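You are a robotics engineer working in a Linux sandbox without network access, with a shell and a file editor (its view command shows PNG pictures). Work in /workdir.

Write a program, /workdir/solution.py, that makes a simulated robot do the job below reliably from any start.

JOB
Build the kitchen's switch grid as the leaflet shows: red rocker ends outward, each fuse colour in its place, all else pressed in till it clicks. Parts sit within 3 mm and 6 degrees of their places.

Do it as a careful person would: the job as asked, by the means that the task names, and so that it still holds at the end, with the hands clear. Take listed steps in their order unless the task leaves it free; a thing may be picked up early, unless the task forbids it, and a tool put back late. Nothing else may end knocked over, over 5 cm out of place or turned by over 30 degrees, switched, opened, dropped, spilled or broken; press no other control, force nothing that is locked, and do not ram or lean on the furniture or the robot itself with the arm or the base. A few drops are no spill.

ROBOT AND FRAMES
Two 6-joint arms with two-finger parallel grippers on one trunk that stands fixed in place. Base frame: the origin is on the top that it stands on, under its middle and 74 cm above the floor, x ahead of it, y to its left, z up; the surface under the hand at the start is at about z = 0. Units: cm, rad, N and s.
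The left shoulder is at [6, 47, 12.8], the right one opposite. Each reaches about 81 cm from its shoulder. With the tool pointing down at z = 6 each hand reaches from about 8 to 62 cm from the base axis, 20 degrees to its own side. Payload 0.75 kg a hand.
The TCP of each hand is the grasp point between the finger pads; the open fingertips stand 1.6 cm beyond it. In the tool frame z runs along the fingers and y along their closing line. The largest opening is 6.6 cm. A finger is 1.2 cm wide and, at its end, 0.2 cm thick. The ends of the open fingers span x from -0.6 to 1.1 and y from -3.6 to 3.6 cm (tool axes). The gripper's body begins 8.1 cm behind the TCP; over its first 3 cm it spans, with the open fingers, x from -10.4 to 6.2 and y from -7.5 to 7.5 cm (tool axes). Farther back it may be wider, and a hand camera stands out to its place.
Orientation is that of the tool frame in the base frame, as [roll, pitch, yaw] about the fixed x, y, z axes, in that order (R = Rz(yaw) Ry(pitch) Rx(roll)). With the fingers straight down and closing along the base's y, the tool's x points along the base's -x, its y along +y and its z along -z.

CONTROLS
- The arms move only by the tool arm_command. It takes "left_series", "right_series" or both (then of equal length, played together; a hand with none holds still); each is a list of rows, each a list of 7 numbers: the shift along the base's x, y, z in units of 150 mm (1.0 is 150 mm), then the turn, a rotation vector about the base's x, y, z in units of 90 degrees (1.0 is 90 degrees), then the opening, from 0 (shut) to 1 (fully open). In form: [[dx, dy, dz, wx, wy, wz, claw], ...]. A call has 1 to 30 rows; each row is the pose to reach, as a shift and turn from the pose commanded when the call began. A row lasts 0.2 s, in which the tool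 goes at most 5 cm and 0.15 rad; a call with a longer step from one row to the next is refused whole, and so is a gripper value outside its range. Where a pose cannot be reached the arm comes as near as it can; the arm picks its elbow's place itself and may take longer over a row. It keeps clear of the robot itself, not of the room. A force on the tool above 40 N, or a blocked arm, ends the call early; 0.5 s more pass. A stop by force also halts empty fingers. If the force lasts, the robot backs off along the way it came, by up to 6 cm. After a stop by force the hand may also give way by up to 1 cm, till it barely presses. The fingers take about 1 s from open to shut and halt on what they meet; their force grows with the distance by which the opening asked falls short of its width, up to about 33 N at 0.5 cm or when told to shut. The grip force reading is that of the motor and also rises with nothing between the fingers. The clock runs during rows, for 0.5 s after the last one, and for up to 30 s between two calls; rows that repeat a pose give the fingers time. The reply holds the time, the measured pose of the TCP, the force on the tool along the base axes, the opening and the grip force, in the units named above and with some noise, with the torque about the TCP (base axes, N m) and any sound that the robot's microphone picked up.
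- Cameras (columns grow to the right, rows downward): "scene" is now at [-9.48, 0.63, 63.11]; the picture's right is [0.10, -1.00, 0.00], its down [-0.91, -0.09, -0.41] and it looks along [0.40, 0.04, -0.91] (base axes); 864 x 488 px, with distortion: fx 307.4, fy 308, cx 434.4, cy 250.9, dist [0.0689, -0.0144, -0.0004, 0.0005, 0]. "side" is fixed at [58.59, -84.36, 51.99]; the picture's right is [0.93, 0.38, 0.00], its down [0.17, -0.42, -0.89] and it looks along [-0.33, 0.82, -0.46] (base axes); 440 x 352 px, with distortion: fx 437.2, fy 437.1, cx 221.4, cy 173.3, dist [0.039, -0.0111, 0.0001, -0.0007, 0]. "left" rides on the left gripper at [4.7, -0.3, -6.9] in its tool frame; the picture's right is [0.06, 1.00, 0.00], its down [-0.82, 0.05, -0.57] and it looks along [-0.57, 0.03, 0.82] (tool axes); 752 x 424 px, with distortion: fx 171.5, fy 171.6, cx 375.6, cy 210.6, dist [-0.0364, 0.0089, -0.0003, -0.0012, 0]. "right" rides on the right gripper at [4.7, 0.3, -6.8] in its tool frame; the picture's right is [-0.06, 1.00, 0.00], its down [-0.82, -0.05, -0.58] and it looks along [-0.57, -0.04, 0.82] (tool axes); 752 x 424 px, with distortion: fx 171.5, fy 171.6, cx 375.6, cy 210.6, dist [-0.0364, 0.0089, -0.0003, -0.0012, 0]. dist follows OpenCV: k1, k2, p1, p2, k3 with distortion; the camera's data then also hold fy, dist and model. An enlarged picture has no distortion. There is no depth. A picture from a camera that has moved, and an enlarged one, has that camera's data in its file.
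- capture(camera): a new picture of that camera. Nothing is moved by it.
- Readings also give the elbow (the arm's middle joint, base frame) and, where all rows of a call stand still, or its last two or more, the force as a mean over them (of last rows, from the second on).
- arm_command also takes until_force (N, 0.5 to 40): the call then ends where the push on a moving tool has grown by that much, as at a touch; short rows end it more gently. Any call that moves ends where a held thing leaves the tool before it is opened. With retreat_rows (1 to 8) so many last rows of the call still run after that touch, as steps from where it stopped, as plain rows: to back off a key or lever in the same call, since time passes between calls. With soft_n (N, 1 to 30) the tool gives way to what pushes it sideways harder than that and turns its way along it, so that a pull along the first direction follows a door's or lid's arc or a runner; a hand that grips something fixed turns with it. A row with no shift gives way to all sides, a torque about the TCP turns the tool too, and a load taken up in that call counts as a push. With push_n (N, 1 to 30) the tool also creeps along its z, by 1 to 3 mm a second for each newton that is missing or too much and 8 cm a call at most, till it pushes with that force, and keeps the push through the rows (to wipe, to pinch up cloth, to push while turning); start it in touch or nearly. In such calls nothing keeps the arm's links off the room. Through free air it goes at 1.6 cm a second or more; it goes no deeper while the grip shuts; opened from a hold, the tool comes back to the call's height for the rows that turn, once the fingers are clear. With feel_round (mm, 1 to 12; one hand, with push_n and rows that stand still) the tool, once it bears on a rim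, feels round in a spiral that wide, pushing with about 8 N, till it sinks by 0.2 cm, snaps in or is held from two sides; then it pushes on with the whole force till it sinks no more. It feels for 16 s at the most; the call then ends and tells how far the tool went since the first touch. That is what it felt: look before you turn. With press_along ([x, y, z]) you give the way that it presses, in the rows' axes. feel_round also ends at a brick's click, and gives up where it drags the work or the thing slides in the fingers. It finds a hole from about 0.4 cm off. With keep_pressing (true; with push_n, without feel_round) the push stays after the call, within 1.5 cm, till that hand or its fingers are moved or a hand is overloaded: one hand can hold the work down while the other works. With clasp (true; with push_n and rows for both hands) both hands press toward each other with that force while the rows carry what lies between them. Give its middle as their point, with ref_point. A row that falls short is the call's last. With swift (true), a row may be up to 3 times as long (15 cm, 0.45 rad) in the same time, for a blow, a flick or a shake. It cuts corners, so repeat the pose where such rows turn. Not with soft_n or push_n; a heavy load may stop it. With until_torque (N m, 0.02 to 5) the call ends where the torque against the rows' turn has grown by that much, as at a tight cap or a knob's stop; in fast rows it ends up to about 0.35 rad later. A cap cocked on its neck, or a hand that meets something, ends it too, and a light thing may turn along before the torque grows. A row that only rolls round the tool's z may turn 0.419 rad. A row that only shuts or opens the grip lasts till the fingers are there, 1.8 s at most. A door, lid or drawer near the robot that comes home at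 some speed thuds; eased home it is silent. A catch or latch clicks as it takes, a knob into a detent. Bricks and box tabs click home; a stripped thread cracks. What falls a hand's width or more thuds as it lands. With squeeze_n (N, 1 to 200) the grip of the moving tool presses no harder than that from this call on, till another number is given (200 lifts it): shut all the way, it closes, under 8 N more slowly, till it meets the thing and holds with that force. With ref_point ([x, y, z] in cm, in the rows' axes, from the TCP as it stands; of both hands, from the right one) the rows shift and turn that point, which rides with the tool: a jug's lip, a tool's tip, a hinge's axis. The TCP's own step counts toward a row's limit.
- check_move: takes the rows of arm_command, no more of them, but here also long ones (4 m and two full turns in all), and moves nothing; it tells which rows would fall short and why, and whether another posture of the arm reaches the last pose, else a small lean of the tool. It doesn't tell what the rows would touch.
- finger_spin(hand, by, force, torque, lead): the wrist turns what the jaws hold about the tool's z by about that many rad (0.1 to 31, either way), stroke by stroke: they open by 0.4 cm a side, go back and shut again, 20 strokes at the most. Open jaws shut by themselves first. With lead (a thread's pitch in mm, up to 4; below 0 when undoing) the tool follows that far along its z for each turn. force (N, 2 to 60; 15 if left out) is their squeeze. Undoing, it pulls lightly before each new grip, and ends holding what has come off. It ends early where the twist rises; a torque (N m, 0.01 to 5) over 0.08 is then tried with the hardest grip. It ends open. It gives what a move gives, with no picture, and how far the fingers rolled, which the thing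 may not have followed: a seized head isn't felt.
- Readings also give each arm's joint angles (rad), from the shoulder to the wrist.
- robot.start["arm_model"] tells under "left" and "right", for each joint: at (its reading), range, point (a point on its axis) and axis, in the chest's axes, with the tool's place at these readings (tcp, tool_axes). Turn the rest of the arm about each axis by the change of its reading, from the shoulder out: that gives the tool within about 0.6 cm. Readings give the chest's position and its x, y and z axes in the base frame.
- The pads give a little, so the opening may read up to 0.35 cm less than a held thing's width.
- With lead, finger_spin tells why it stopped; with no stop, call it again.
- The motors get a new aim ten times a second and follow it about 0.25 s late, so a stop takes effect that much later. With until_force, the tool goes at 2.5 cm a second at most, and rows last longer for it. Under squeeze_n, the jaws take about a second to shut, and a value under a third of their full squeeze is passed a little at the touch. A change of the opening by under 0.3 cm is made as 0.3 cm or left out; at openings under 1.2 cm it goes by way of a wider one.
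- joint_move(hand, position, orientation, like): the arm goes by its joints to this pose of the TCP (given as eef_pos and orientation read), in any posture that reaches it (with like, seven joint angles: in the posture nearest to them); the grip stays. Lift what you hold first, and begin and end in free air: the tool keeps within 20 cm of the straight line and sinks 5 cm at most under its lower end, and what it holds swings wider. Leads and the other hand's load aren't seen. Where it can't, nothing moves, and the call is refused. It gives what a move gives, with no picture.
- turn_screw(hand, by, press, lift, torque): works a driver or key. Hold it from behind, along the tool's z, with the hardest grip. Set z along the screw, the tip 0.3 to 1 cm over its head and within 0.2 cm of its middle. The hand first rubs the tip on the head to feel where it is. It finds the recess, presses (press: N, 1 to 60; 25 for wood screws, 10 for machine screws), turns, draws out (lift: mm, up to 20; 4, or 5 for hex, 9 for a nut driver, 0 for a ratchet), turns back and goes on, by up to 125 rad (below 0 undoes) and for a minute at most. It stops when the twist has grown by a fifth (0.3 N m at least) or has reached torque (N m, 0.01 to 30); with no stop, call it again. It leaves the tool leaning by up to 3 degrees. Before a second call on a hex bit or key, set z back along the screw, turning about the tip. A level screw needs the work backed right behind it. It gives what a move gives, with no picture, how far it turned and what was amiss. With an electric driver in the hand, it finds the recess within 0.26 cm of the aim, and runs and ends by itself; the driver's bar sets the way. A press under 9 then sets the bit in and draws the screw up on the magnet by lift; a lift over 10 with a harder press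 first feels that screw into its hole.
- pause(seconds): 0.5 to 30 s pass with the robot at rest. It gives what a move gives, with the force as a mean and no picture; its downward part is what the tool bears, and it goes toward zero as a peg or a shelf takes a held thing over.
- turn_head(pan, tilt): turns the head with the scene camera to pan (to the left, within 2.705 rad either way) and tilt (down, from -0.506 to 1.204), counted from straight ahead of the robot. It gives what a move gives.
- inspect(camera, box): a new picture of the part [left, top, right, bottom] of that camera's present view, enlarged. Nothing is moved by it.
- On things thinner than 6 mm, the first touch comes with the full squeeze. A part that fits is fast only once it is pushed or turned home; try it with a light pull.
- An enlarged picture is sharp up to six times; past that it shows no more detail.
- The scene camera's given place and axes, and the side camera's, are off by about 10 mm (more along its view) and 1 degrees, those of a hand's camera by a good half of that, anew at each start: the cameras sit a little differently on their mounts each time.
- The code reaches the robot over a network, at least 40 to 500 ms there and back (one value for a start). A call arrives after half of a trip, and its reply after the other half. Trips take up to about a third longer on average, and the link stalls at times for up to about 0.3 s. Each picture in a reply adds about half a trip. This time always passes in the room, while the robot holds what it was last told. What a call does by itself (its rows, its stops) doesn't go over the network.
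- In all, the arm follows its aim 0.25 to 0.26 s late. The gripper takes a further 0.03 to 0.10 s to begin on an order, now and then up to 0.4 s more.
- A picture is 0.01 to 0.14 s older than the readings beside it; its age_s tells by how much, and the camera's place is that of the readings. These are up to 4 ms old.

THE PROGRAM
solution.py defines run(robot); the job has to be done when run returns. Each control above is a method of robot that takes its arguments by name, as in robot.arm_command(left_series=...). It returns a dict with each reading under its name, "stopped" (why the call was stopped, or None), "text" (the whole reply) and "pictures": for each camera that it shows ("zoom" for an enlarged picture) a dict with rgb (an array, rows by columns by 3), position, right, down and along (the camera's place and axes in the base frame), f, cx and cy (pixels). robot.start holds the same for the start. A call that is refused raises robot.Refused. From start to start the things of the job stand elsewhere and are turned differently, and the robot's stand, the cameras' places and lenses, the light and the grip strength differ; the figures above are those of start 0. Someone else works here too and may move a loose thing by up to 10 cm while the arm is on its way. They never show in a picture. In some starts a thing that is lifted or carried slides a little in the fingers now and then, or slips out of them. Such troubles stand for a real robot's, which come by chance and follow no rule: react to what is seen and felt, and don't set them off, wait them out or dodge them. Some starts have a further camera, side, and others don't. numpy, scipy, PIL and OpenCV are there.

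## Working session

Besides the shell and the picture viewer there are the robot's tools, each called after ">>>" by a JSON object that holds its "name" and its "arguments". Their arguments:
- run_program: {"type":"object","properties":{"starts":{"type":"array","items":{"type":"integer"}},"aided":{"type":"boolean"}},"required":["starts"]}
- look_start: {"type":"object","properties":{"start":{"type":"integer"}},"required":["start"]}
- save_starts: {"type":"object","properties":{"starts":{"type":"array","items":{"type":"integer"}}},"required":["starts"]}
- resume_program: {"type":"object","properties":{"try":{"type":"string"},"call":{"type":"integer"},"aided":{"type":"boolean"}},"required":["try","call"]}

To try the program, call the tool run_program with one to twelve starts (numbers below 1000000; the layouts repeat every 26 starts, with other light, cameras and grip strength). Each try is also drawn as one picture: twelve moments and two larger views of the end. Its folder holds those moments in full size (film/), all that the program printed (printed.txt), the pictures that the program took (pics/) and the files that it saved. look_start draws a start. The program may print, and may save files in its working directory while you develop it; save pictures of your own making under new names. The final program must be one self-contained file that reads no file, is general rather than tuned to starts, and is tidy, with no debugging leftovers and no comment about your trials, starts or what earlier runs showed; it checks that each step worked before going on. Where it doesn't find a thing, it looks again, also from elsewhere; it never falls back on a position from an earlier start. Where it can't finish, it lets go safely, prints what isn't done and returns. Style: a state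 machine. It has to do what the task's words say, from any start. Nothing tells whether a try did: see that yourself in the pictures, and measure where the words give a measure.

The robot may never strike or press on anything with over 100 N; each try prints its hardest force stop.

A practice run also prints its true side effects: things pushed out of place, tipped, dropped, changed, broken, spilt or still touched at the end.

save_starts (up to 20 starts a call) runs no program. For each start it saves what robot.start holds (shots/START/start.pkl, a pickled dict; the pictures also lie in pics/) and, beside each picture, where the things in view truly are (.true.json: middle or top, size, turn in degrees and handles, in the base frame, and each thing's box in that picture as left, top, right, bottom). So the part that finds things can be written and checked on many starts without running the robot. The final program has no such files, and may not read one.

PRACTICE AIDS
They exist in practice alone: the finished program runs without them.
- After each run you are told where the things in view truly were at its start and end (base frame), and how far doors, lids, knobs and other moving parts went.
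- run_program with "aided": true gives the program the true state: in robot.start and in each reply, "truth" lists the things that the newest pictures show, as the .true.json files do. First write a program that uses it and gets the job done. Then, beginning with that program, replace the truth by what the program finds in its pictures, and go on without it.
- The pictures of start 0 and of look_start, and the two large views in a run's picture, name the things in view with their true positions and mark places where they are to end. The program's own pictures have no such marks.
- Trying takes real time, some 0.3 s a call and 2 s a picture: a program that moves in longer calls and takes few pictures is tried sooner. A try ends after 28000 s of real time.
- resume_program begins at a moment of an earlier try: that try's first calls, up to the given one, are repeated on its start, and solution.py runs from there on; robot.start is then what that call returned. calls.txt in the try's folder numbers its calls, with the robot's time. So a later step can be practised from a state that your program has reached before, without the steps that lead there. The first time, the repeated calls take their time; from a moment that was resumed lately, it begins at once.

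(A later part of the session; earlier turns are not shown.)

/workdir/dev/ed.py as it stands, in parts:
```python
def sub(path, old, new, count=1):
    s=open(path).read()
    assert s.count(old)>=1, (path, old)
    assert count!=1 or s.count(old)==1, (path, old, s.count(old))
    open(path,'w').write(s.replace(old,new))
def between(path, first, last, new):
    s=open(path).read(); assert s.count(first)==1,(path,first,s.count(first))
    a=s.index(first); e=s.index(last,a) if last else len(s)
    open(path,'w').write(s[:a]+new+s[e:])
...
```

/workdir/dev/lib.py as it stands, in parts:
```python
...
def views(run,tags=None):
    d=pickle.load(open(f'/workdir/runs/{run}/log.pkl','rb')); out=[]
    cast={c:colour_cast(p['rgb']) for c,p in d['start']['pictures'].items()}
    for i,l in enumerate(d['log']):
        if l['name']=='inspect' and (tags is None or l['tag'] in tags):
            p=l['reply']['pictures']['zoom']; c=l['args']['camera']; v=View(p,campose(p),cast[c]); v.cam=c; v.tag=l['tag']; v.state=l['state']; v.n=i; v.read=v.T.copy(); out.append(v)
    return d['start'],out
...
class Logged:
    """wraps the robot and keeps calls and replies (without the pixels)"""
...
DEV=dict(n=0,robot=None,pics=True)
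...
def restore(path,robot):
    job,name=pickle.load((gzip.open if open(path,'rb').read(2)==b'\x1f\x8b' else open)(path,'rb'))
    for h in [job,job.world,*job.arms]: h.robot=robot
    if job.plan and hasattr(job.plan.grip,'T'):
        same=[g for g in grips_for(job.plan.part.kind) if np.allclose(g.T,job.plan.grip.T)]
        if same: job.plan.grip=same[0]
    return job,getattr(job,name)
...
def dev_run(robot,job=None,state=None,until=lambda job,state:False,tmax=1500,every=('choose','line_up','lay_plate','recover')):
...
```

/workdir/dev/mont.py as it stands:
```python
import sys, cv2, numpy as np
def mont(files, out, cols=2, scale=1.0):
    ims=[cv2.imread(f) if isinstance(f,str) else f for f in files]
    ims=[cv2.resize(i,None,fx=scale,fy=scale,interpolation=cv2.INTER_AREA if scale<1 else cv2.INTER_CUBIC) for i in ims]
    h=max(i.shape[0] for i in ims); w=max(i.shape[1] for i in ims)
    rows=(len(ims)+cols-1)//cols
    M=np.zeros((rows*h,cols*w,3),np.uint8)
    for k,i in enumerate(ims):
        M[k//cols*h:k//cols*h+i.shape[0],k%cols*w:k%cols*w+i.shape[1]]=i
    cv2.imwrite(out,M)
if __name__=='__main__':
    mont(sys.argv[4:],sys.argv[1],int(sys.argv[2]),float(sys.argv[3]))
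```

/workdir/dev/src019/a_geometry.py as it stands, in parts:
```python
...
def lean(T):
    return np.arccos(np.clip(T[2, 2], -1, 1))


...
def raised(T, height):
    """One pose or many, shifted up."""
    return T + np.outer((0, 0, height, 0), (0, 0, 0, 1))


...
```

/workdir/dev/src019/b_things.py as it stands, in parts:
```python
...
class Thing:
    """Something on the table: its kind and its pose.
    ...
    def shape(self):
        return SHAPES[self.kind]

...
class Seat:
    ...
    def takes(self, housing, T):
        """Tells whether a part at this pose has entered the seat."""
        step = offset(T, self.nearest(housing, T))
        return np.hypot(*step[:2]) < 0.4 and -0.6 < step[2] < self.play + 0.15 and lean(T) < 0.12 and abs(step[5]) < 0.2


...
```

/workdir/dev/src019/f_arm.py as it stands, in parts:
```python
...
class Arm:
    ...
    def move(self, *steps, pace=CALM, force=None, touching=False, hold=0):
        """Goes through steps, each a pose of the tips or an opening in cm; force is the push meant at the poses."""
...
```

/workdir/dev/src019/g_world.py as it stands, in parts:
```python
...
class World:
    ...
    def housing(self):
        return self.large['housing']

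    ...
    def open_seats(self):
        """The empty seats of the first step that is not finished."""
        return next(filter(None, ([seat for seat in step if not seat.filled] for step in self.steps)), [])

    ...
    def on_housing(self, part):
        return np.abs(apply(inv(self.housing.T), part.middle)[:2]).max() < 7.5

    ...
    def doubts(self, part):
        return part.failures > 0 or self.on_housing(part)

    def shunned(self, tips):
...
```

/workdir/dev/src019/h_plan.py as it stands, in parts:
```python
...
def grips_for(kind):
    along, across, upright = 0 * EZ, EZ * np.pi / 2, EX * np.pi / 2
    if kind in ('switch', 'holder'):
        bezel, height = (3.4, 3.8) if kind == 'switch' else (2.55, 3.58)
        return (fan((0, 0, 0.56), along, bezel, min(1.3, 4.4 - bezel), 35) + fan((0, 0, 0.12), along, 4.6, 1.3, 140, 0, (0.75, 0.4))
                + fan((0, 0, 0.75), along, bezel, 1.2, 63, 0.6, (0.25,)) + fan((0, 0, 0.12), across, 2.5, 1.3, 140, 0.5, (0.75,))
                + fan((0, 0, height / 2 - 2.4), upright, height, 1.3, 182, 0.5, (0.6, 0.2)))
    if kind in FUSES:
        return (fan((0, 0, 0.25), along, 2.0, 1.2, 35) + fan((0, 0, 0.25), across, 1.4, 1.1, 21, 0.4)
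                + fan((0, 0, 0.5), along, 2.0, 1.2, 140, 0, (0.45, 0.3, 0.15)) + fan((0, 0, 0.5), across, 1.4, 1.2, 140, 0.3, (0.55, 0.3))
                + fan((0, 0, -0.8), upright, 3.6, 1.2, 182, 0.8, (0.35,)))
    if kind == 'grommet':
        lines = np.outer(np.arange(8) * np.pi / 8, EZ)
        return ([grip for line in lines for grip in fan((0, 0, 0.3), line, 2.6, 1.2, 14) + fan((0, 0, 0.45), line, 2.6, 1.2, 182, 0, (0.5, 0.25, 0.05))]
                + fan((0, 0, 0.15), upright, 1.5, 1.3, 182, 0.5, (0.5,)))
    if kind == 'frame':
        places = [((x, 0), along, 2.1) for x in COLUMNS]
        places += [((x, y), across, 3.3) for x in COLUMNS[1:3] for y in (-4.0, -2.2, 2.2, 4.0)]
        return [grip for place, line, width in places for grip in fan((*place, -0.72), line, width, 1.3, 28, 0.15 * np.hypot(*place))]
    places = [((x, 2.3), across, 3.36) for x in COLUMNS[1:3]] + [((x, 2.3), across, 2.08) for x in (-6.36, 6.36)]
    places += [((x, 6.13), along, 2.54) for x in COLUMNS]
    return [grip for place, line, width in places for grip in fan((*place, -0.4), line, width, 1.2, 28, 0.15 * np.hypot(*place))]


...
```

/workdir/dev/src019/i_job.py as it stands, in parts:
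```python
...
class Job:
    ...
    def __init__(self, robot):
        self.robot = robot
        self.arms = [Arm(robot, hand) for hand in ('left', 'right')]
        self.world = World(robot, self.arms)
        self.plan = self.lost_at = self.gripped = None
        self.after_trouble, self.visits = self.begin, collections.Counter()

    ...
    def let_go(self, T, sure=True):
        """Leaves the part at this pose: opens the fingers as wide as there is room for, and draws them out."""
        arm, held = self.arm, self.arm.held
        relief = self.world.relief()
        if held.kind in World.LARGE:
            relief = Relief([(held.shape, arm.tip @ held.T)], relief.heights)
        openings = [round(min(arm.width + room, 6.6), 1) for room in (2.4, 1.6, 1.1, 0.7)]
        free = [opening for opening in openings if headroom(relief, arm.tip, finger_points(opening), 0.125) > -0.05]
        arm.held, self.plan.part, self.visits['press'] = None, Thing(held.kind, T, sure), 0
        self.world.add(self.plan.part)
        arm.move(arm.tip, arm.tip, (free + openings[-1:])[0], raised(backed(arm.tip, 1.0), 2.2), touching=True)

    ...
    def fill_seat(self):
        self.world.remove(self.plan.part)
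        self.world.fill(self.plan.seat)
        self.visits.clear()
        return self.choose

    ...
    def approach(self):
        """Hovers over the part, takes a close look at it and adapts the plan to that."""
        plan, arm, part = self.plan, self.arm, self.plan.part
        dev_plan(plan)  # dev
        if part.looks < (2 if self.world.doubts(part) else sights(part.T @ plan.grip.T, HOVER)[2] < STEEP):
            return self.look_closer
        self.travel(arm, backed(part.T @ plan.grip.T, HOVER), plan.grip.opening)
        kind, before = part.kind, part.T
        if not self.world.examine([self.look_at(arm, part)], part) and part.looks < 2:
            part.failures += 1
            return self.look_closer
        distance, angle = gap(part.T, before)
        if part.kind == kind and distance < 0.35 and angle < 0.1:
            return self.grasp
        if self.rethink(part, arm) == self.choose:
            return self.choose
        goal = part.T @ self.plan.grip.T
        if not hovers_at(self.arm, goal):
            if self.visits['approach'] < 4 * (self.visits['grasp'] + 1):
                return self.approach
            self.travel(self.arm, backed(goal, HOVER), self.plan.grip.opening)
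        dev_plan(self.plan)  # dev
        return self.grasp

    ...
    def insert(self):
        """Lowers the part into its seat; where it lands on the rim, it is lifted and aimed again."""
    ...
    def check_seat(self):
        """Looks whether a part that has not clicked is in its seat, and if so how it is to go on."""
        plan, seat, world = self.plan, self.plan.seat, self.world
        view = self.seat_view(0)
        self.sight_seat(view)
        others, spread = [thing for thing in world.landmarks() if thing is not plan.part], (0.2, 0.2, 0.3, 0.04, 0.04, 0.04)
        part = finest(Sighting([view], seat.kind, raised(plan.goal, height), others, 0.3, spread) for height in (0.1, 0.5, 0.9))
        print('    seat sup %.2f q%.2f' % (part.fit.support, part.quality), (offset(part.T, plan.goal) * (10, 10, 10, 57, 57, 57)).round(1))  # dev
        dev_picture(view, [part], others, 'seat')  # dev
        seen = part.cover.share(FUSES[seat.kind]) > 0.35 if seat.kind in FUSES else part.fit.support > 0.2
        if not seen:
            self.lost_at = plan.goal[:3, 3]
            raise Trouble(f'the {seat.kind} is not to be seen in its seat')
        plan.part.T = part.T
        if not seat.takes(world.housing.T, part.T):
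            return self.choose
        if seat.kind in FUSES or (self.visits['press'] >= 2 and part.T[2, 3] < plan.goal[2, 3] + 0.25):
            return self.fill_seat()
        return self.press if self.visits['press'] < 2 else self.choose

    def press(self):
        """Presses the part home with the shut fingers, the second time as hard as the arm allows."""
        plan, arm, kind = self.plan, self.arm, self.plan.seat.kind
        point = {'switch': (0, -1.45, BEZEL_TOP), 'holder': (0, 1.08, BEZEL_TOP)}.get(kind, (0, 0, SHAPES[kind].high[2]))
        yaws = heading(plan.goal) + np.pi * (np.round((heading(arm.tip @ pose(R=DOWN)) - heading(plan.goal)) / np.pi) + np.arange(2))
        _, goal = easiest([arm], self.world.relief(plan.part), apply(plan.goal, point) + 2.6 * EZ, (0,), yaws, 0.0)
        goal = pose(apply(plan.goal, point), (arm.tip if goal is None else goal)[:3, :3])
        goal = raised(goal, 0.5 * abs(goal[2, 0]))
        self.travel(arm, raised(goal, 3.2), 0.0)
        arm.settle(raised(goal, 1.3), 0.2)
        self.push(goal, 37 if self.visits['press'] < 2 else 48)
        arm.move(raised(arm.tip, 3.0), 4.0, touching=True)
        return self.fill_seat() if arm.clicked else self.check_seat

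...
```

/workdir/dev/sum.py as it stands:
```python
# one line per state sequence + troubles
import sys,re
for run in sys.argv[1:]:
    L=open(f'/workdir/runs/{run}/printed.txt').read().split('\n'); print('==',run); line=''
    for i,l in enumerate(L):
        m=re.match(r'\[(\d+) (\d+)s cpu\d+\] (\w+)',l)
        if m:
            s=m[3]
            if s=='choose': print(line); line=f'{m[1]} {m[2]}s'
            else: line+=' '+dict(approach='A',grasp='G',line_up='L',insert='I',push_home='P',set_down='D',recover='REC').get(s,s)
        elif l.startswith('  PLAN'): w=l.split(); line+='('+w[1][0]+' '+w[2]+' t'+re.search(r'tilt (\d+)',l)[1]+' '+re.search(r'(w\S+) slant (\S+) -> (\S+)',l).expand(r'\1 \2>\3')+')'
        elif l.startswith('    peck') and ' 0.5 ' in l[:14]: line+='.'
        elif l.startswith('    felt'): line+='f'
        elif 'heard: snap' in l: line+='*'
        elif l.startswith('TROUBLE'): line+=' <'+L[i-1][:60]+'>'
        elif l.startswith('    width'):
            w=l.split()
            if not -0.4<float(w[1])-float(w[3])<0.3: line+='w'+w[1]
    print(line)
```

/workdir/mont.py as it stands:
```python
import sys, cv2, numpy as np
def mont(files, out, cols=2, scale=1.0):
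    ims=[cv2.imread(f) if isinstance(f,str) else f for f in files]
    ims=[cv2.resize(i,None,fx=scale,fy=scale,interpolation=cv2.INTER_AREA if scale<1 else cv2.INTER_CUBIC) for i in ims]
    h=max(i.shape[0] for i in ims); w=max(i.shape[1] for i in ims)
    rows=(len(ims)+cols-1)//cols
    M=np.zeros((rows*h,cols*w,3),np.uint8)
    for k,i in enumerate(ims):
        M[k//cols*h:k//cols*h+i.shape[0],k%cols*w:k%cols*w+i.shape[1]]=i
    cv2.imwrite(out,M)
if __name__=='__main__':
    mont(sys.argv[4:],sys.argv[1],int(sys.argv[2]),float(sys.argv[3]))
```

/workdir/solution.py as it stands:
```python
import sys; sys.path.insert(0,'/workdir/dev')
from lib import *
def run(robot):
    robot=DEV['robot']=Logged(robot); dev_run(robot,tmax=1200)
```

```bash
cd /workdir && ls runs/019_start78 | head -20; cat dev/lib.py | head -150
```

```text
calls.txt
ck031.pkl
ck036.pkl
ck045.pkl
ck050.pkl
ck063.pkl
ck065.pkl
ck088.pkl
ck093.pkl
ck106.pkl
ck116.pkl
ck121.pkl
ck129.pkl
ck139.pkl
ck144.pkl
ck156.pkl
ck166.pkl
ck178.pkl
ck183.pkl
ck195.pkl
"""loads src/*.py into one namespace for experiments"""
import gzip,glob,sys,os,json,pickle,time
sys.path.insert(0,'/workdir/dev')
for _f in sorted(glob.glob(os.environ.get('SRC','/workdir/src')+'/*.py')):
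    exec(compile(open(_f).read(),_f,'exec'),globals())
from mont import mont
def campose(p): return pose(p['position'],Rotation.from_matrix(np.array([p['right'],p['down'],p['along']]).T).as_matrix())
def toolpose(s,h): return pose(s[h+'_eef_pos'],Rotation.from_euler('xyz',s[h+'_orientation']).as_matrix())
def views(run,tags=None):
    d=pickle.load(open(f'/workdir/runs/{run}/log.pkl','rb')); out=[]
    cast={c:colour_cast(p['rgb']) for c,p in d['start']['pictures'].items()}
    for i,l in enumerate(d['log']):
        if l['name']=='inspect' and (tags is None or l['tag'] in tags):
            p=l['reply']['pictures']['zoom']; c=l['args']['camera']; v=View(p,campose(p),cast[c]); v.cam=c; v.tag=l['tag']; v.state=l['state']; v.n=i; v.read=v.T.copy(); out.append(v)
    return d['start'],out
def truth(n):
    out={}
    for f in glob.glob(f'/workdir/shots/{n}/pics/*.true.json'):
        for t in json.load(open(f))['things']: out[(t['name'],*t['centre'])]=t
    return list(out.values())
def draw(v,placed,others=(),scale=1,crop=None,im=None,col=(255,0,255)):
    if im is None: im=cv2.resize(v.rgb[:,:,::-1],None,fx=scale,fy=scale,interpolation=cv2.INTER_CUBIC)
    if not placed: return im
    uv=(v.pixels(Outline(v,placed,others,5000).points)+0.5)*scale-0.5
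    for u in uv: cv2.circle(im,tuple((u*16).astype(int).tolist()),10,col,-1,cv2.LINE_AA,4)
    if crop and len(uv): im=cv2.getRectSubPix(im,crop,tuple(((uv.min(0)+uv.max(0))/2).tolist()))
    return im
def bundle(build,par,vs,free,reaches=(5,3,3,2),prior=0.3):
    """vs: list of [view,T,extra]; build(par,extra)->Shape.  Views sharing the same list object for T share the pose."""
    par=dict(par); p0=dict(par); nf=len(free)
    keys=[]; [keys.append(id(x[1])) for x in vs if id(x[1]) not in keys]
    for reach in reaches:
        M=[]
        for v,Tb,ex in vs:
            T=Tb[0]; S=build(par,ex); o=Outline(v,[(S,T)],(),3000); found,across,worth=o.search(v,np.eye(4),reach); P=apply(inv(T),o.points)
            raw=lambda Sh: np.array([[s.corners[a],s.corners[b]] for s in Sh.solids for a,b,_,_ in s.edges])
            E=raw(S); L=E[:,1]-E[:,0]; t=(((P[:,None]-E[None,:,0])*L).sum(2)/(L*L).sum(1).clip(1e-9)).clip(0,1)
            e=np.linalg.norm(E[None,:,0]+t[...,None]*L-P[:,None],axis=2).argmin(1); t=t[np.arange(len(P)),e][:,None]; D=[]
            for k in free:
                q=dict(par); q[k]+=1e-3; dE=(raw(build(q,ex))-E)/1e-3; D.append(dE[e,0]*(1-t)+dE[e,1]*t)
            planes=across@v.T[:3,:2].T-((found-v.centre)/v.f*across).sum(1)[:,None]*v.T[:3,2]
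            M.append((P,np.array(D).reshape(nf,len(P),3),planes,worth))
        x=np.zeros(nf)
        for it in range(4):
            H=np.eye(nf+6*len(keys))*1e-3; b=np.zeros(len(H)); R=[]; done=set()
            for (v,Tb,ex),(P,D,planes,worth) in zip(vs,M):
                T=Tb[0]; j=keys.index(id(Tb)); W=apply(T,P+np.tensordot(x,D,1)); eye=v.T[:3,3]
                G=planes*(v.f/((W-eye)@v.T[:3,2]))[:,None]; r=-(G*(W-eye)).sum(1)
                J=np.c_[((D@T[:3,:3].T)*G).sum(2).T,G,np.cross(W-T[:3,3],G)]
                w=worth/(1+(r/max(0.6,reach/(1.2+it)))**2)**2
                ix=np.r_[:nf,nf+6*j:nf+6*j+6]; H[np.ix_(ix,ix)]+=J.T@(J*w[:,None]); b[ix]+=J.T@(w*r); R.append(float((worth*np.exp(-r*r/2)).mean()))
                if len(Tb)>1 and j not in done:
                    done.add(j); s=slice(nf+6*j,nf+6*j+6); I=np.diag(1/np.square(Tb[2])); H[s,s]+=I; b[s]+=I@offset(Tb[1],T)
            H[:nf,:nf]+=np.eye(nf)/prior**2; b[:nf]+=(np.array([p0[k]-par[k] for k in free])-x)/prior**2
            d=np.linalg.solve(H,b); x+=d[:nf]; done=set()
            for v,Tb,ex in vs:
                j=keys.index(id(Tb))
                if j not in done: Tb[0]=nudged(Tb[0],d[nf+6*j:nf+6*j+6]); done.add(j)
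        for k,dx in zip(free,x): par[k]+=dx
    sd=np.sqrt(np.diag(np.linalg.inv(H)))[:nf]
    print(' '.join(f'{k}={par[k]:.3f}({s:.3f})' for k,s in zip(free,sd)),'| sup',np.round(R,2)[:24])
    return par
np.set_printoptions(precision=3,suppress=True,linewidth=200)
class Logged:
    """wraps the robot and keeps calls and replies (without the pixels)"""
    def __init__(s,robot): s._r=robot; s.start=robot.start; s.Refused=robot.Refused; s.log=[]; s.t=robot.start.get('time_s',0)
    def __getattr__(s,name):
        def call(**k):
            r=getattr(s._r,name)(**k); q=dict(r); s.t=r.get('time_s',s.t)
            if r.get('pictures'): q['pictures']={c:{**p,'rgb':cv2.imencode('.png',p['rgb'],[cv2.IMWRITE_PNG_COMPRESSION,1])[1]} for c,p in r['pictures'].items()}
            s.log.append(dict(name=name,args=k,reply=q)); return r
        return call
    def save(s): pickle.dump(dict(start=s.start,log=s.log),open('log.pkl','wb'))
class End(BaseException): pass
class Replay:
    class Refused(Exception): pass
    def __init__(s,run):
        d=pickle.load(open(f'/workdir/runs/{run}/log.pkl','rb')); s.start=d['start']; s.log=d['log']; s.i=0; s.t=0
    def __getattr__(s,name):
        def call(**k):
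            if s.i>=len(s.log): raise End('log ends')
            l=s.log[s.i]
            if l['name']!=name: raise End(f'call {s.i}: {name} but log has {l["name"]}')
            s.i+=1; r=dict(l['reply']); s.t=r.get('time_s',s.t)
            if r.get('pictures'): r['pictures']={c:{**p,'rgb':cv2.imdecode(p['rgb'],1)} for c,p in r['pictures'].items()}
            return r
        return call
DEV=dict(n=0,robot=None,pics=True)
def dev_picture(view,placed,others,tag):
    if DEV['pics']:
        DEV['n']+=1; cv2.imwrite('d%03d_%s.jpg'%(getattr(DEV['robot'],'count',DEV['n']),tag),draw(view,placed,others))
def dev_plan(p):
    tip=p.part.T@p.grip.T; end=p.goal@p.grip.T; a=lambda T:np.degrees(np.arccos(min(1,-T[2,2])))*np.sign(-T[2,0]+1e-9)
    print('  PLAN',p.arm.hand,p.part.kind,p.part.middle.round(1),'tilt %d'%np.degrees(lean(p.part.T)),'w%.1f slant %d -> %d'%(p.grip.width,a(tip),a(end)),'seat' if p.seat else 'spot',p.goal[:3,3].round(1),'cost %.1f'%p.cost)
Logged.count=property(lambda s:len(s.log)+s.__dict__.get('base',0))
def checkpoint(job,state,robot):
    hs=[job,job.world,*job.arms]
    for h in hs: h.robot=None
    with gzip.open('ck%03d.pkl'%robot.count,'wb',1) as f: pickle.dump((job,state.__name__),f)
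    for h in hs: h.robot=robot
def restore(path,robot):
    job,name=pickle.load((gzip.open if open(path,'rb').read(2)==b'\x1f\x8b' else open)(path,'rb'))
    for h in [job,job.world,*job.arms]: h.robot=robot
    if job.plan and hasattr(job.plan.grip,'T'):
        same=[g for g in grips_for(job.plan.part.kind) if np.allclose(g.T,job.plan.grip.T)]
        if same: job.plan.grip=same[0]
    return job,getattr(job,name)
NAME={'switch module':'switch','fuse holder':'holder','cable grommet':'grommet','fuse carrier':'fuse'}
class Pics:
    def __init__(s,pics): s.pics=list(pics)
    def inspect(s,**k): return {'pictures':{'zoom':s.pics.pop(0)}}
def cached(n):
    d=pickle.load(open(f'/workdir/dev/cache/{n:02d}.pkl','rb')); w=d['job'].world; w.barred=w.barred.astype(np.float32); w.backdrop=w.backdrop.astype(np.float32)
    w.misses,w.fumbles,w.loose=[],[],[]; w.steps=leaflet(); w.stands=[(STAND,raised(w.large[k].T,-w.LARGE[k][0])) for k in ('frame','plate')]
    for t in w.large.values(): t.sure=False; t.looks=t.failures=0
    w.robot=Pics(d['pics']); tr=d['truth']; sh=w.housing.middle-[t['centre'] for t in tr if 'housing' in t['name']][0]; sh[2]=0
    order=iter(['brown','red','brown','black']); out=[]
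    for t in tr:
        if t['name'] in NAME:
            k=NAME[t['name']]; out.append(dict(t,kind=k if k!='fuse' else next(order)+' fuse',c=t['centre']+sh))
    return d['job'],[View(p,w.camera,w.cast) for p in d['pics']],out

def dev_trouble(e):
    import traceback
    print('TROUBLE',type(e).__name__)
    if not isinstance(e,Trouble): traceback.print_exc(file=sys.stdout); DEV['bugs']=DEV.get('bugs',0)+1
def dev_run(robot,job=None,state=None,until=lambda job,state:False,tmax=1500,every=('choose','line_up','lay_plate','recover')):
    cv2.setNumThreads(1); t0=robot.t
    try:
        if job is None: job=Job(robot); state=job.begin
        while state and robot.t-t0<tmax and DEV.get('bugs',0)<4 and not until(job,state):
            print(f'[{robot.count} {robot.t:.0f}s cpu{time.process_time():.0f}] {state.__name__}')
            if state.__name__ in every: checkpoint(job,state,robot)
            state=job.step(state)
        if not state: job.finish()
    finally: robot.save(); print(' \n'*900)
    return job
```

```bash
cd /workdir && ls runs/019_start78 | grep -v '^ck\|^d[0-9]'; ls runs/019_start78/film; python dev/sum.py 019_start78 019_start79 019_start84 019_start85 019_start88 019_start92 | cut -c1-260 | grep -v '^[0-9]* [0-9]*s A([a-z0-9 .>-]*) G \(D\|L I\.* P\*\|L I\.* P check_seat\)$'
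```

```text
calls.txt
film
film.png
log.pkl
pics
printed.txt
solution.py
00_0s.png
01_31s.png
02_60s.png
03_85s.png
04_111s.png
05_140s.png
06_185s.png
07_232s.png
08_291s.png
09_363s.png
10_475s.png
11_584s.png
== 019_start78
 begin calibrate
45 72s A(l grommet t132 w2.6 22>-28)(l grommet t17 w2.6 12>14) G L I... L replan(l grommet t17 w2.6 -22>-6) L I. P check_seat press check_seat press check_seat
247 322s A(r holder t57 w2.5 36>-21) look_closer A(r holder t57 w2.5 36>-21) G L I. P*
275 358s A(l holder t0 w2.5 0>0)(l holder t0 w2.5 0>0) G L I.. P*
313 408s A(l holder t0 w2.5 0>0) G L I... L I. P*
435 551s A(r plate t0 w3.4 0>0) G L lay_plate check_seat press*
460 581s
== 019_start79
 begin calibrate
67 127s A(r grommet t90 w2.6 -41>49)(r grommet t90 w2.6 -41>49) G D
384 639s A(r plate t0 w3.4 14>14) G L lay_plate check_seat press*
412 683s
== 019_start84
 begin calibrate
99 151s A(l switch t86 w3.4 -23>63) Gw3.89
177 261s A(l switch t87 w4.6 4>5) look_closer A(l switch t86 w4.6 4>5) G D
321 450s A(r brown t0 w1.4 -7>-7)(r brown t10 w1.4 -4>-14) G L I... L I... L I...f L replan(r brown t10 w1.4 15>4) L I. P L I. P L replan(r brown t10 w1.4 14>4) D
391 547s A(r brown t0 w2.0 0>0)(r brown t21 w2.0 3>-21) G L replan(r brown t21 w2.0 -16>-37) L I... P L replan(r brown t21 w2.0 -16>-38) D
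420 586s A(r brown t0 w2.0 0>0) A(r brown t85 w2.0 -29>56) G D
465 641s A(r plate t0 w3.4 0>0) G L lay_plate check_seat press*
499 686s
== 019_start85
 begin calibrate
71 107s A(r grommet t90 w2.6 48>-42) look_closer A(l grommet t0 w2.6 6>7) look_closer A(r grommet t90 w2.6 48>-42) G D
134 191s A(l switch t51 w3.4 -44>7) G
139 198s A(l switch t54 w4.6 -19>35) look_closer A(l switch t54 w4.6 -19>35) G D
168 236s A(r switch t86 w3.4 37>-49) look_closer A(r switch t86 w3.4 37>-49) Gw3.90
177 249s A(l switch t86 w3.4 -23>63) look_closer A(l switch t86 w3.4 -23>63) Gw3.90
188 267s A(r switch t86 w3.4 37>-49) look_closer A(r switch t86 w4.6 44>-42) G D
384 522s A(r holder t86 w4.6 -37>49) G D replan(r holder t86 w4.6 -37>49) D
486 644s A(r plate t0 w3.4 0>0) G L lay_plate check_seat press*
516 676s
== 019_start88
 begin calibrate
31 50s A(l grommet t0 w2.6 0>0) G L <line_up: the housing is not where it was> REC replan(l grommet t0 w2.6 0>0) L I. P*
54 75s search
70 91s A(l grommet t42 w2.6 -37>7) A(l grommet t66 w2.6 52>-14) G L I... L I. P*
178 220s A(l switch t0 w3.4 0>0) G L I... L I. P*
273 329s A(r holder t86 w2.5 -23>63) G D replan(r holder t86 w2.5 -23>63) D replan(r holder t86 w2.5 -23>63) D
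402 480s A(r plate t0 w3.4 0>0) G L lay_plate check_seat press*
426 505s
== 019_start92
 begin calibrate
101 159s A(l switch t86 w4.6 -23>63) look_closer <look_closer: the switch is not where it was> REC
169 268s A(l switch t83 w3.4 40>-49) look_closer A(l switch t84 w3.4 41>-49) Gw3.93
179 284s A(l switch t84 w3.4 41>-49) look_closer A(l switch t84 w3.4 41>-49) Gw4.03
191 308s A(l switch t84 w4.6 24>-1) look_closer A(l switch t84 w4.6 46>-42) G D
391 597s A(r plate t0 w2.1 -13>-14) G L lay_plate check_seat press*
418 638s
```

```bash
cd /workdir && awk '/^\[45 /,/^\[88 /' runs/019_start78/printed.txt | cut -c1-170 | grep -v orient; cat dev/w2.py
```

```text
[45 72s cpu32] choose
[45 72s cpu33] approach
  PLAN left grommet [19.4 20.1  1.4] tilt 132 w2.6 slant 22 -> -28 spot [15.  18.   1.3] cost 7.2
    variants [('grommet', 5.92)]
    examine 1 grommet q1.15 sup0.40 spill0.12 tilt 17 False rise -0.09 [  -2.4    2.    -6.2 -105.8   86.8   82.7]
  PLAN left grommet [19.4 20.3  0.9] tilt 17 w2.6 slant 12 -> 14 seat [27.6 -4.7  2. ] cost 0.9
[47 75s cpu35] grasp
    landed [ 0.5 -0.6 -0.1 -0.2  0.4  0.1] [ 0.9 -0.9  2. ]
    width 2.56 of 2.60 [-0.1  0.2  1.3 -0.4  0.3 -0.1]
[50 81s cpu35] line_up
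    housing [ 0.1 -0.  -0.  -0.  -0.1 -0. ]
    hold sup 0.33 (0.33) n 80 [ 0.2  0.1 -0.2  0.1  0.  -0. ]
    over [-2.3  1.1 -3.1  0.4 -0.2 -0. ]
    housing [ 0.1  0.2 -0.  -0.   0.1  0.1]
    hold sup 0.24 (0.24) n 80 [ 0.6 -0.2  0.1 -0.1 -0.4  0. ]
    over [-1.8  0.7 -3.   0.2 -0.5 -0.4]
[54 84s cpu36] insert
    peck 0.5 [ 0.4  0.4 -2.7] [-3.4  6.7  8.2]
    peck 0.95 [ 0.3  0.1 -2.7] [-1.5  4.  15.6]
    peck 0.5 [ 0.3  0.  -2.5] [-1.2  0.   8.9]
    peck 0.95 [ 0.4 -0.  -2.5] [-2.5  5.2 12.8]
    peck 0.5 [-0.7 -0.7 -1.6] [0.6 2.9 6.6]
    peck 0.95 [ 1.1 -1.3 -2.6] [-0.4  1.8 13.8]
[63 93s cpu36] line_up
    housing [-0.   0.1 -0.  -0.  -0.  -0.1]
    hold sup 0.40 (0.32) n 88 [ -1.    0.2   0.7   0.1 -19.5  -0. ]
[65 95s cpu36] replan
  PLAN left grommet [19.4 20.3  0.9] tilt 17 w2.6 slant -22 -> -6 seat [27.6 -4.7  2. ] cost 0.2
[65 95s cpu36] line_up
    housing [-0.1 -0.3  0.   0.   0.1  0. ]
    hold sup 0.38 (0.38) n 88 [-0.1  0.1  0.1  0.1  0.1  0. ]
    over [-2.1  1.8 -0.2 -0.1 -0.3  0.1]
    housing [-0.1 -0.1  0.   0.   0.  -0. ]
    hold sup 0.36 (0.36) n 88 [-0.2 -0.1  0.2 -0.1  0.2 -0. ]
    over [ 0.3  1.4 -0.   0.1  0.  -0. ]
[69 100s cpu37] insert
    peck 0.5 [-0.2 -0.3 -4.3] [0.8 1.6 9. ]
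[70 101s cpu37] push_home
    push 7 [-0.2 -0.2  1.7 -0.2 -0.2 -0. ] [-1.6  5.  12.2] 2.56
    push 14 [-0.3 -0.2  1.6  0.1 -0.2  0. ] [-1.3  5.2 19.4] 2.56
    push 21 [-0.4 -0.3  1.6 -0.2 -0.2 -0.1] [ 0.2 -6.1 32.3] 2.56
    push 23 [-0.6 -0.3  1.6 -0.2 -0.2 -0.4] [-2.9  6.4 30.7] 2.56
    push 27 [-0.7 -0.4  1.4 -0.1 -0.2 -0.2] [-4.2  9.5 34.3] 2.56
[76 108s cpu37] check_seat
    housing [ 0.1  0.2 -0.  -0.   0.1  0. ]
    seat sup 0.42 q0.86 [-0.5  0.4  1.4  0.  -0.1  0. ]
[77 108s cpu37] press
    push 7 [-1.7  0.9 12.3 -0.6 -0.3  0.2] [-2.5  4.9 20.4] 0.0
[81 115s cpu37] check_seat
    housing [ 0.3  0.3 -0.  -0.  -0.1  0. ]
    seat sup 0.25 q0.47 [ 0.6 -0.8  1.4  0.1  0.  -0. ]
[82 115s cpu37] press
    push 7 [-0.5 -1.5 12.6 -1.  -0.5 -0.1] [ 0.6 -1.2 24. ] 0.0
[87 121s cpu37] check_seat
    housing [-0.1 -0.  -0.  -0.  -0.1  0. ]
    seat sup 0.28 q0.50 [ 0.7 -1.   1.3  0.2  0.  -0. ]
[88 121s cpu37] choose
# replays from the checkpoint before a printed pattern until the log departs; prints matching lines
from bl import *
import io,contextlib,re
pat,show,steps=sys.argv[1],sys.argv[2],int(sys.argv[3])
for run in sys.argv[4:]:
    L=open(f'/workdir/runs/{run}/printed.txt').read().split('\n'); ck=None; cks=[]
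    for l in L:
        m=re.match(r'\[(\d+) \d+s cpu\d+\] (choose|line_up|lay_plate|recover)',l)
        if m: ck=int(m[1])
        if re.search(pat,l) and ck not in cks: cks.append(ck)
    for ck in cks:
        rp=Replay(run); rp.i=ck; job,state=restore(f'/workdir/runs/{run}/ck{ck:03d}.pkl',rp); o=io.StringIO()
        for t in [*job.world.large.values(),*job.world.loose]: t.__dict__.setdefault('looks',0); t.__dict__.setdefault('failures',0)
        try:
            with contextlib.redirect_stdout(o):
                for _ in range(steps): print('>',state.__name__); state=job.step(state)
        except End as e: print('>',e,file=o)
        print(run,ck,' | '.join(l.strip()[:110] for l in o.getvalue().split('\n') if re.search(show,l)))
```

```bash
cd /workdir && ls runs/019_start78/d0[4-8]* && python - <<'E'
import cv2,numpy as np,glob
fs=sorted(glob.glob('runs/019_start78/d0[4-8]*'))
out=[]
for f in fs[:9]:
    im=cv2.imread(f); h,w=im.shape[:2]
    m=(im[:,:,0]>200)&(im[:,:,1]<90)&(im[:,:,2]>200)
    im=im[h//2-110:h//2+110,w//2-130:w//2+130]
    im=cv2.resize(im,None,fx=1.6,fy=1.6); cv2.putText(im,f[-16:],(5,15),0,0.5,(0,255,255)); out.append(im)
while len(out)%3: out.append(out[0]*0)
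cv2.imwrite('v/a.png',np.vstack([np.hstack(out[i:i+3]) for i in range(0,len(out),3)]))
E
```

```text
runs/019_start78/d040_hold.jpg
runs/019_start78/d047_examine.jpg
runs/019_start78/d052_hold.jpg
runs/019_start78/d054_hold.jpg
runs/019_start78/d065_hold.jpg
runs/019_start78/d067_hold.jpg
runs/019_start78/d069_hold.jpg
runs/019_start78/d077_seat.jpg
runs/019_start78/d082_seat.jpg
runs/019_start78/d088_seat.jpg
```

View /workdir/v/a.png

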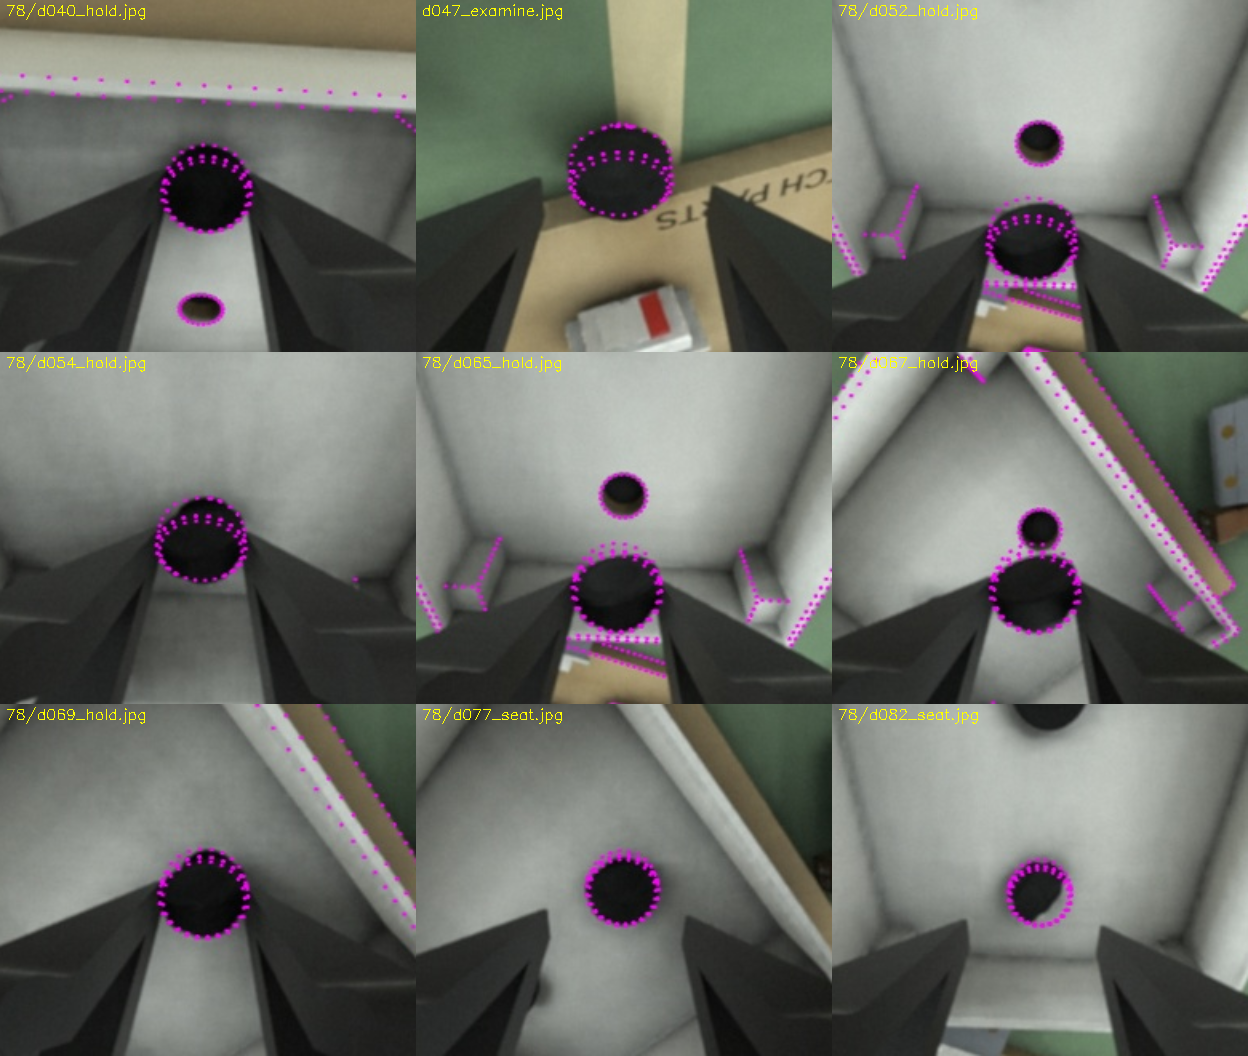

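```bash
cd /workdir && cat dev/ed.py; grep -h -A4 "\] press" runs/019_start7[2-9]/printed.txt runs/019_start8*/printed.txt | grep push | cut -c1-90 | head -40; ls runs/001* runs/002* runs/003* runs/004* -d
```

```text
def sub(path, old, new, count=1):
    s=open(path).read()
    assert s.count(old)>=1, (path, old)
    assert count!=1 or s.count(old)==1, (path, old, s.count(old))
    open(path,'w').write(s.replace(old,new))
def between(path, first, last, new):
    s=open(path).read(); assert s.count(first)==1,(path,first,s.count(first))
    a=s.index(first); e=s.index(last,a) if last else len(s)
    open(path,'w').write(s[:a]+new+s[e:])
a,b,c,d,e,f,g,h,i=(f'/workdir/src/{n}.py' for n in 'a_geometry b_things c_vision d_search e_chain f_arm g_world h_plan i_job'.split())
    push 7 [-0.4 -1.3  1.6 -0.2  0.2 -0.1] [ 1.5  1.7 13.1] 0.0
    push 14 [-0.2 -1.1  1.4 -0.2 -0.1  0. ] [-0.5 -6.9 19.1] 0.0
    push 21 [-0.5 -1.5  0.2 -0.3  0.   0. ] [-2.  -5.2 29.6] 0.0
    push 7 [-1.4 -2.   1.5 -0.1  0.2 -0. ] [-2.6 -4.  13.9] 0.0
    push 14 [-1.5 -2.   1.3 -0.3  0.4  0.1] [-6.1 -9.7 19. ] 0.0
    push 21 [-1.8 -2.4 -0.1 -0.6  0.3  0. ] [-2.9 -3.8 30.6] 0.0
    push 7 [ 0.2 -2.4  1.5 -0.3 -0.1  0. ] [3.8 6.2 8.9] 0.0
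    push 14 [ 0.3 -2.   1.4 -0.1 -0.1  0. ] [ 1.7  0.4 18.2] 0.0
    push 21 [ 0.1 -1.7  0.6 -0.4  0.   0.1] [-3.1 -7.4 23.1] 0.0
    push 7 [-0.5 -2.3  1.9 -0.3  0.3 -0.1] [-1.6 -4.3 11.1] 0.0
    push 14 [-0.5 -2.5  1.6 -0.4  0.3  0. ] [-1.7 -2.3 17.4] 0.0
    push 21 [-0.7 -3.   0.5 -0.6  0.3  0. ] [-0.1 -0.4 25.9] 0.0
    push 7 [-1.1  1.8  1.2  0.1  0.   0.2] [-0.1  0.8 19.2] 0.0
    push 14 [-1.2  1.8  0.2  0.4  0.3  0.2] [-6.   7.5 23. ] 0.0
    push 7 [-0.6  1.7  0.8  0.2  0.2 -0.1] [ 1.9 -5.  12.2] 0.0
    push 14 [-0.6  1.6  0.7  0.2  0.2 -0.1] [-3.6  9.1 20.5] 0.0
    push 21 [-1.   2.3 -0.   0.4  0.4  0. ] [-2.1  7.  30.8] 0.0
    push 7 [-0.1 -1.2  1.2 -0.3  0.2  0.1] [ 0.7 -0.5 16.8] 0.0
    push 14 [-0.1 -1.1  1.2  0.  -0.   0.1] [ 1.5  0.9 18.6] 0.0
    push 21 [-0.1 -1.5 -0.  -0.2 -0.1  0.1] [-3.9 -7.8 26.8] 0.0
    push 7 [-1.7  0.9 12.3 -0.6 -0.3  0.2] [-2.5  4.9 20.4] 0.0
    push 7 [-0.5 -1.5 12.6 -1.  -0.5 -0.1] [ 0.6 -1.2 24. ] 0.0
    push 7 [-0.4 -1.4  2.  -0.  -0.   0. ] [-2.1 -2.2 16.1] 0.0
    push 14 [-0.3 -1.3  1.9 -0.  -0.   0.1] [-3.2 -6.4 21.3] 0.0
    push 21 [-0.6 -1.5  0.7 -0.2 -0.1  0.1] [ -4.1 -10.9  27.8] 0.0
    push 7 [ 0.8 -2.2  1.8 -0.1 -0.1 -0.1] [ 1.7  7.1 10.6] 0.0
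    push 14 [ 0.8 -1.9  1.7 -0.1 -0.1 -0.2] [-0.9 -5.9 15.2] 0.0
    push 21 [ 1.  -2.4  0.8 -0.1  0.  -0.3] [-0.7 -7.  24.3] 0.0
    push 7 [-0.7 -1.1  1.5  0.1  0.2 -0.1] [ 1.9  4.2 10.9] 0.0
    push 14 [-0.6 -1.1  1.3  0.   0.3 -0.1] [-3.7 -7.4 18.7] 0.0
    push 21 [-0.6 -1.4  0.3 -0.4  0.6 -0.1] [-4.9 -8.7 24.9] 0.0
    push 7 [-1.1 -0.6  2.4 -0.3  0.2  0. ] [-0.3  1.  14.2] 0.0
    push 14 [-1.5 -0.6  1.4 -0.2  0.2  0. ] [-0.1  1.5 19.4] 0.0
    push 7 [-0.3 -1.2  0.9 -0.3  0.5 -0.1] [-0.9 -2.1 12.5] 0.0
    push 14 [-0.3 -1.1  0.9  0.   0.2 -0. ] [ 0.6 -0.9 18.8] 0.0
    push 21 [-0.4 -1.1  0.  -0.3  0.2 -0.1] [-1.  -8.6 25.4] 0.0
runs/003_start0
runs/004_start1ls: cannot access 'runs/001*': No such file or directory
ls: cannot access 'runs/002*': No such file or directory
```

```bash
cd /workdir && python - <<'E'
import sys; sys.path.insert(0,'dev')
from ed import *
sub(g,'''        return part.failures > 0 or self.on_housing(part)
''','''        """Tells whether a part's pose has to be settled by two views."""
        return part.failures > 0 or self.on_housing(part) or (part.kind == 'grommet' and 0.15 < lean(part.T) < 3.0)
''')
sub(i,'''        self.plan = self.lost_at = self.gripped = None
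''','''        self.plan = self.lost_at = self.gripped = self.pressed_to = None
''')
sub(i,'''        arm.held, self.plan.part, self.visits['press'] = None, Thing(held.kind, T, sure), 0
''','''        arm.held, self.plan.part, self.visits['press'] = None, Thing(held.kind, T, sure), 0
        self.plan.part.failures = int(self.visits['insert'] > 0)
''')
sub(i,'''            part.failures += 1
            return self.look_closer
        distance, angle = gap(part.T, before)
''','''            part.failures += 1
        if self.world.doubts(part) and part.looks < 2:
            return self.look_closer
        distance, angle = gap(part.T, before)
''')
between(i,"        plan.part.T = part.T\n","    def press(self):",'''        plan.part.T, plan.part.looks, presses = part.T, 0, self.visits['press']
        if not seat.takes(world.housing.T, part.T):
            return self.choose
        if seat.kind in FUSES:
            return self.fill_seat()
        if presses == 0 or (presses == 1 and self.pressed_to < seat.play + 0.3):
            return self.press
        if max(self.pressed_to, part.T[2, 3] - plan.goal[2, 3]) > 0.25:
            return self.choose
        print(f'the {seat.kind} is pressed flush, but has not been heard to click')
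        return self.fill_seat()

''')
sub(i,'''        arm.move(raised(arm.tip, 3.0), 4.0, touching=True)
''','''        self.pressed_to = arm.tip[2, 3] - goal[2, 3]
        arm.move(raised(arm.tip, 3.0), 4.0, touching=True)
''')
sub(h,"fan((0, 0, 0.75), along, bezel, 1.2, 63, 0.6, (0.25,))","fan((0, 0, 1.0), along, bezel, 1.2, 63, 0.6, (0.25,))")
E
cat dev/chaos.py; cat > dev/res78.py <<'E'
import sys; sys.path.insert(0,'/workdir/dev')
from lib import *
def run(robot):
    robot=DEV['robot']=Logged(robot); robot.base=65
    job,state=restore('/workdir/runs/019_start78/ck065.pkl',robot); job.pressed_to=None
    dev_run(robot,job,state,until=lambda job,state: job.world.open_seats()[0].kind!='grommet',tmax=400)
E
cp dev/res78.py solution.py; head -3 runs/019_start78/calls.txt | cut -c1-200; sed -n '64,68p' runs/019_start78/calls.txt | cut -c1-150
```

```text
# practice only: lets parts fall over the housing, to exercise the recovery
import sys; sys.path.insert(0,'/workdir/dev')
from lib import *
import random
def run(robot):
    robot=DEV['robot']=Logged(robot); rnd=random.Random(int(1000*abs(robot.start['left_eef_pos'][0]))); done=collections.Counter()
    chance={'grommet':0.35,'frame':0.4,'switch':0.3,'holder':0.3,'plate':0.5}
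    def wrap(name):
        f=getattr(Job,name)
        def g(job):
            arm=job.arm; kind=arm.held.kind; key=kind if kind in chance else 'fuse'
            if done[key]<(2 if key=='fuse' else 1) and job.visits[name]==1 and rnd.random()<chance.get(kind,0.4):
                done[key]+=1; r=rnd.choice((0.5,1.5,4.0)); shift=np.array([rnd.uniform(-r,r),rnd.uniform(-r,r),0]); up=rnd.uniform(1.5,4)+3*(kind=='grommet')
                print('  CHAOS drop',kind,shift.round(1),round(up,1)); tip=raised(arm.tip,up); arm.move(tip,shifted(tip,shift))
                arm.move(min(arm.width+(0.9 if kind in World.LARGE else 1.5),6.6),hold=3); arm.move(raised(arm.tip,2.5))
                raise Trouble('dropped on purpose')
            return f(job)
        g.__name__=name; setattr(Job,name,g)
    wrap('insert'); wrap('lay_plate')
    dev_run(robot,tmax=1700)
1 1.9 s arm_command
2 3.7 s arm_command
3 4.8 s turn_head
64 94.8 s arm_command
65 94.9 s inspect
66 98.0 s arm_command
67 98.2 s inspect
68 99.5 s arm_command
```

>>> {"name": "resume_program", "arguments": {"try": "019_start78", "call": 65, "aided": true}}

```text
start 78: the program ran to its end; ended at 164 s after 47 calls; force stops 0; side effects: none; picture: runs/020_start78/film.png
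truly, at the start (base frame, cm): switch housing middle [25.8, -1.3, 3.4], turned 114.0 degrees; fuse carrier middle [42.9, -37.5, 3.0], turned 156.0 degrees; fuse carrier middle [47.6, -16.1, 3.0], turned 25.0 degrees; fuse carrier middle [24.6, -14.0, 0.9], turned -180.0 degrees; fuse carrier middle [16.3, -28.3, 0.6], turned -70.0 degrees; cable grommet middle [27.5, 26.1, 2.0], turned -87.0 degrees; cable grommet middle [18.9, 20.4, 1.3], turned -88.0 degrees; grid frame middle [39.3, 26.7, 2.5], turned -86.0 degrees; switch module middle [28.1, 36.1, 2.4], turned -21.0 degrees; fuse holder middle [27.5, -14.6, 1.8], turned 90.0 degrees; switch module middle [45.3, 13.8, 1.9], turned -98.0 degrees; fuse holder middle [29.4, -24.8, 3.0], turned -90.0 degrees; switch module middle [21.3, 36.9, 2.4], turned -25.0 degrees; fuse holder middle [27.4, -29.5, 2.4], turned -96.0 degrees; switch module middle [25.8, 20.2, 2.4], turned 5.0 degrees; fuse holder middle [29.7, -40.5, 1.8], turned -90.0 degrees
truly, at the end (base frame, cm): switch housing middle [25.8, -1.3, 3.4], turned 114.0 degrees; fuse carrier middle [42.9, -37.5, 3.0], turned 156.0 degrees; fuse carrier middle [47.6, -16.1, 3.0], turned 25.0 degrees; fuse carrier middle [24.6, -14.0, 0.9], turned -180.0 degrees; fuse carrier middle [16.3, -28.3, 0.6], turned -70.0 degrees; cable grommet middle [24.4, 1.8, 2.2], turned -108.0 degrees; cable grommet middle [27.2, -4.4, 2.2], turned -139.0 degrees; grid frame middle [39.3, 26.7, 2.5], turned -86.0 degrees; switch module middle [28.1, 36.2, 2.4], turned -21.0 degrees; fuse holder middle [27.5, -14.6, 1.8], turned 90.0 degrees; switch module middle [45.3, 13.8, 1.9], turned -98.0 degrees; fuse holder middle [29.4, -24.8, 3.0], turned -90.0 degrees; switch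 module middle [21.3, 36.9, 2.4], turned -25.0 degrees; fuse holder middle [27.4, -29.5, 2.4], turned -96.0 degrees; switch module middle [25.8, 20.2, 2.4], turned 5.0 degrees; fuse holder middle [29.7, -40.5, 1.8], turned -90.0 degrees
ousing blur 4 tries 0 sup 0.58 n 224 [ 0.4 -0.1 -0.4  2.3 -0.2  0.3]
    housing [-0.4 -0.1  0.1 -0.1  0.  -0. ]
    hold sup 0.64 (0.64) n 86 [ 1.2 -0.  -0.1  0.  -0.3  0. ]
    over [-0.1 -5.4 -4.6 -0.3  0.4 -0.2]
    orient right housing blur 4 tries 5 sup 0.38 n 269 [ 0.3 -0.2  0.1  0.8  2.2 -0.8]
    housing [-0.2  0.2 -0.1 -0.  -0.1  0. ]
    hold sup 0.49 (0.49) n 86 [ 0.   0.  -0.1  0.  -0.1 -0. ]
    over [-0.6  0.9 -0.4  0.1  0.1  0. ]
[108 159s cpu10] insert
    peck 0.5 [-0.6 -0.5 -5. ] [ 0.9  0.7 10. ]
[109 161s cpu10] push_home
    push 7 [-0.4 -0.3  1.   0.1 -0.1  0.1] [-1.3 -2.6 14.5] 2.45
   TEXT heard: snap
    push 14 [-0.5 -0.7  0.  -0.3  0.1  0.1] [-2.5 -7.  21.4] 2.45
```

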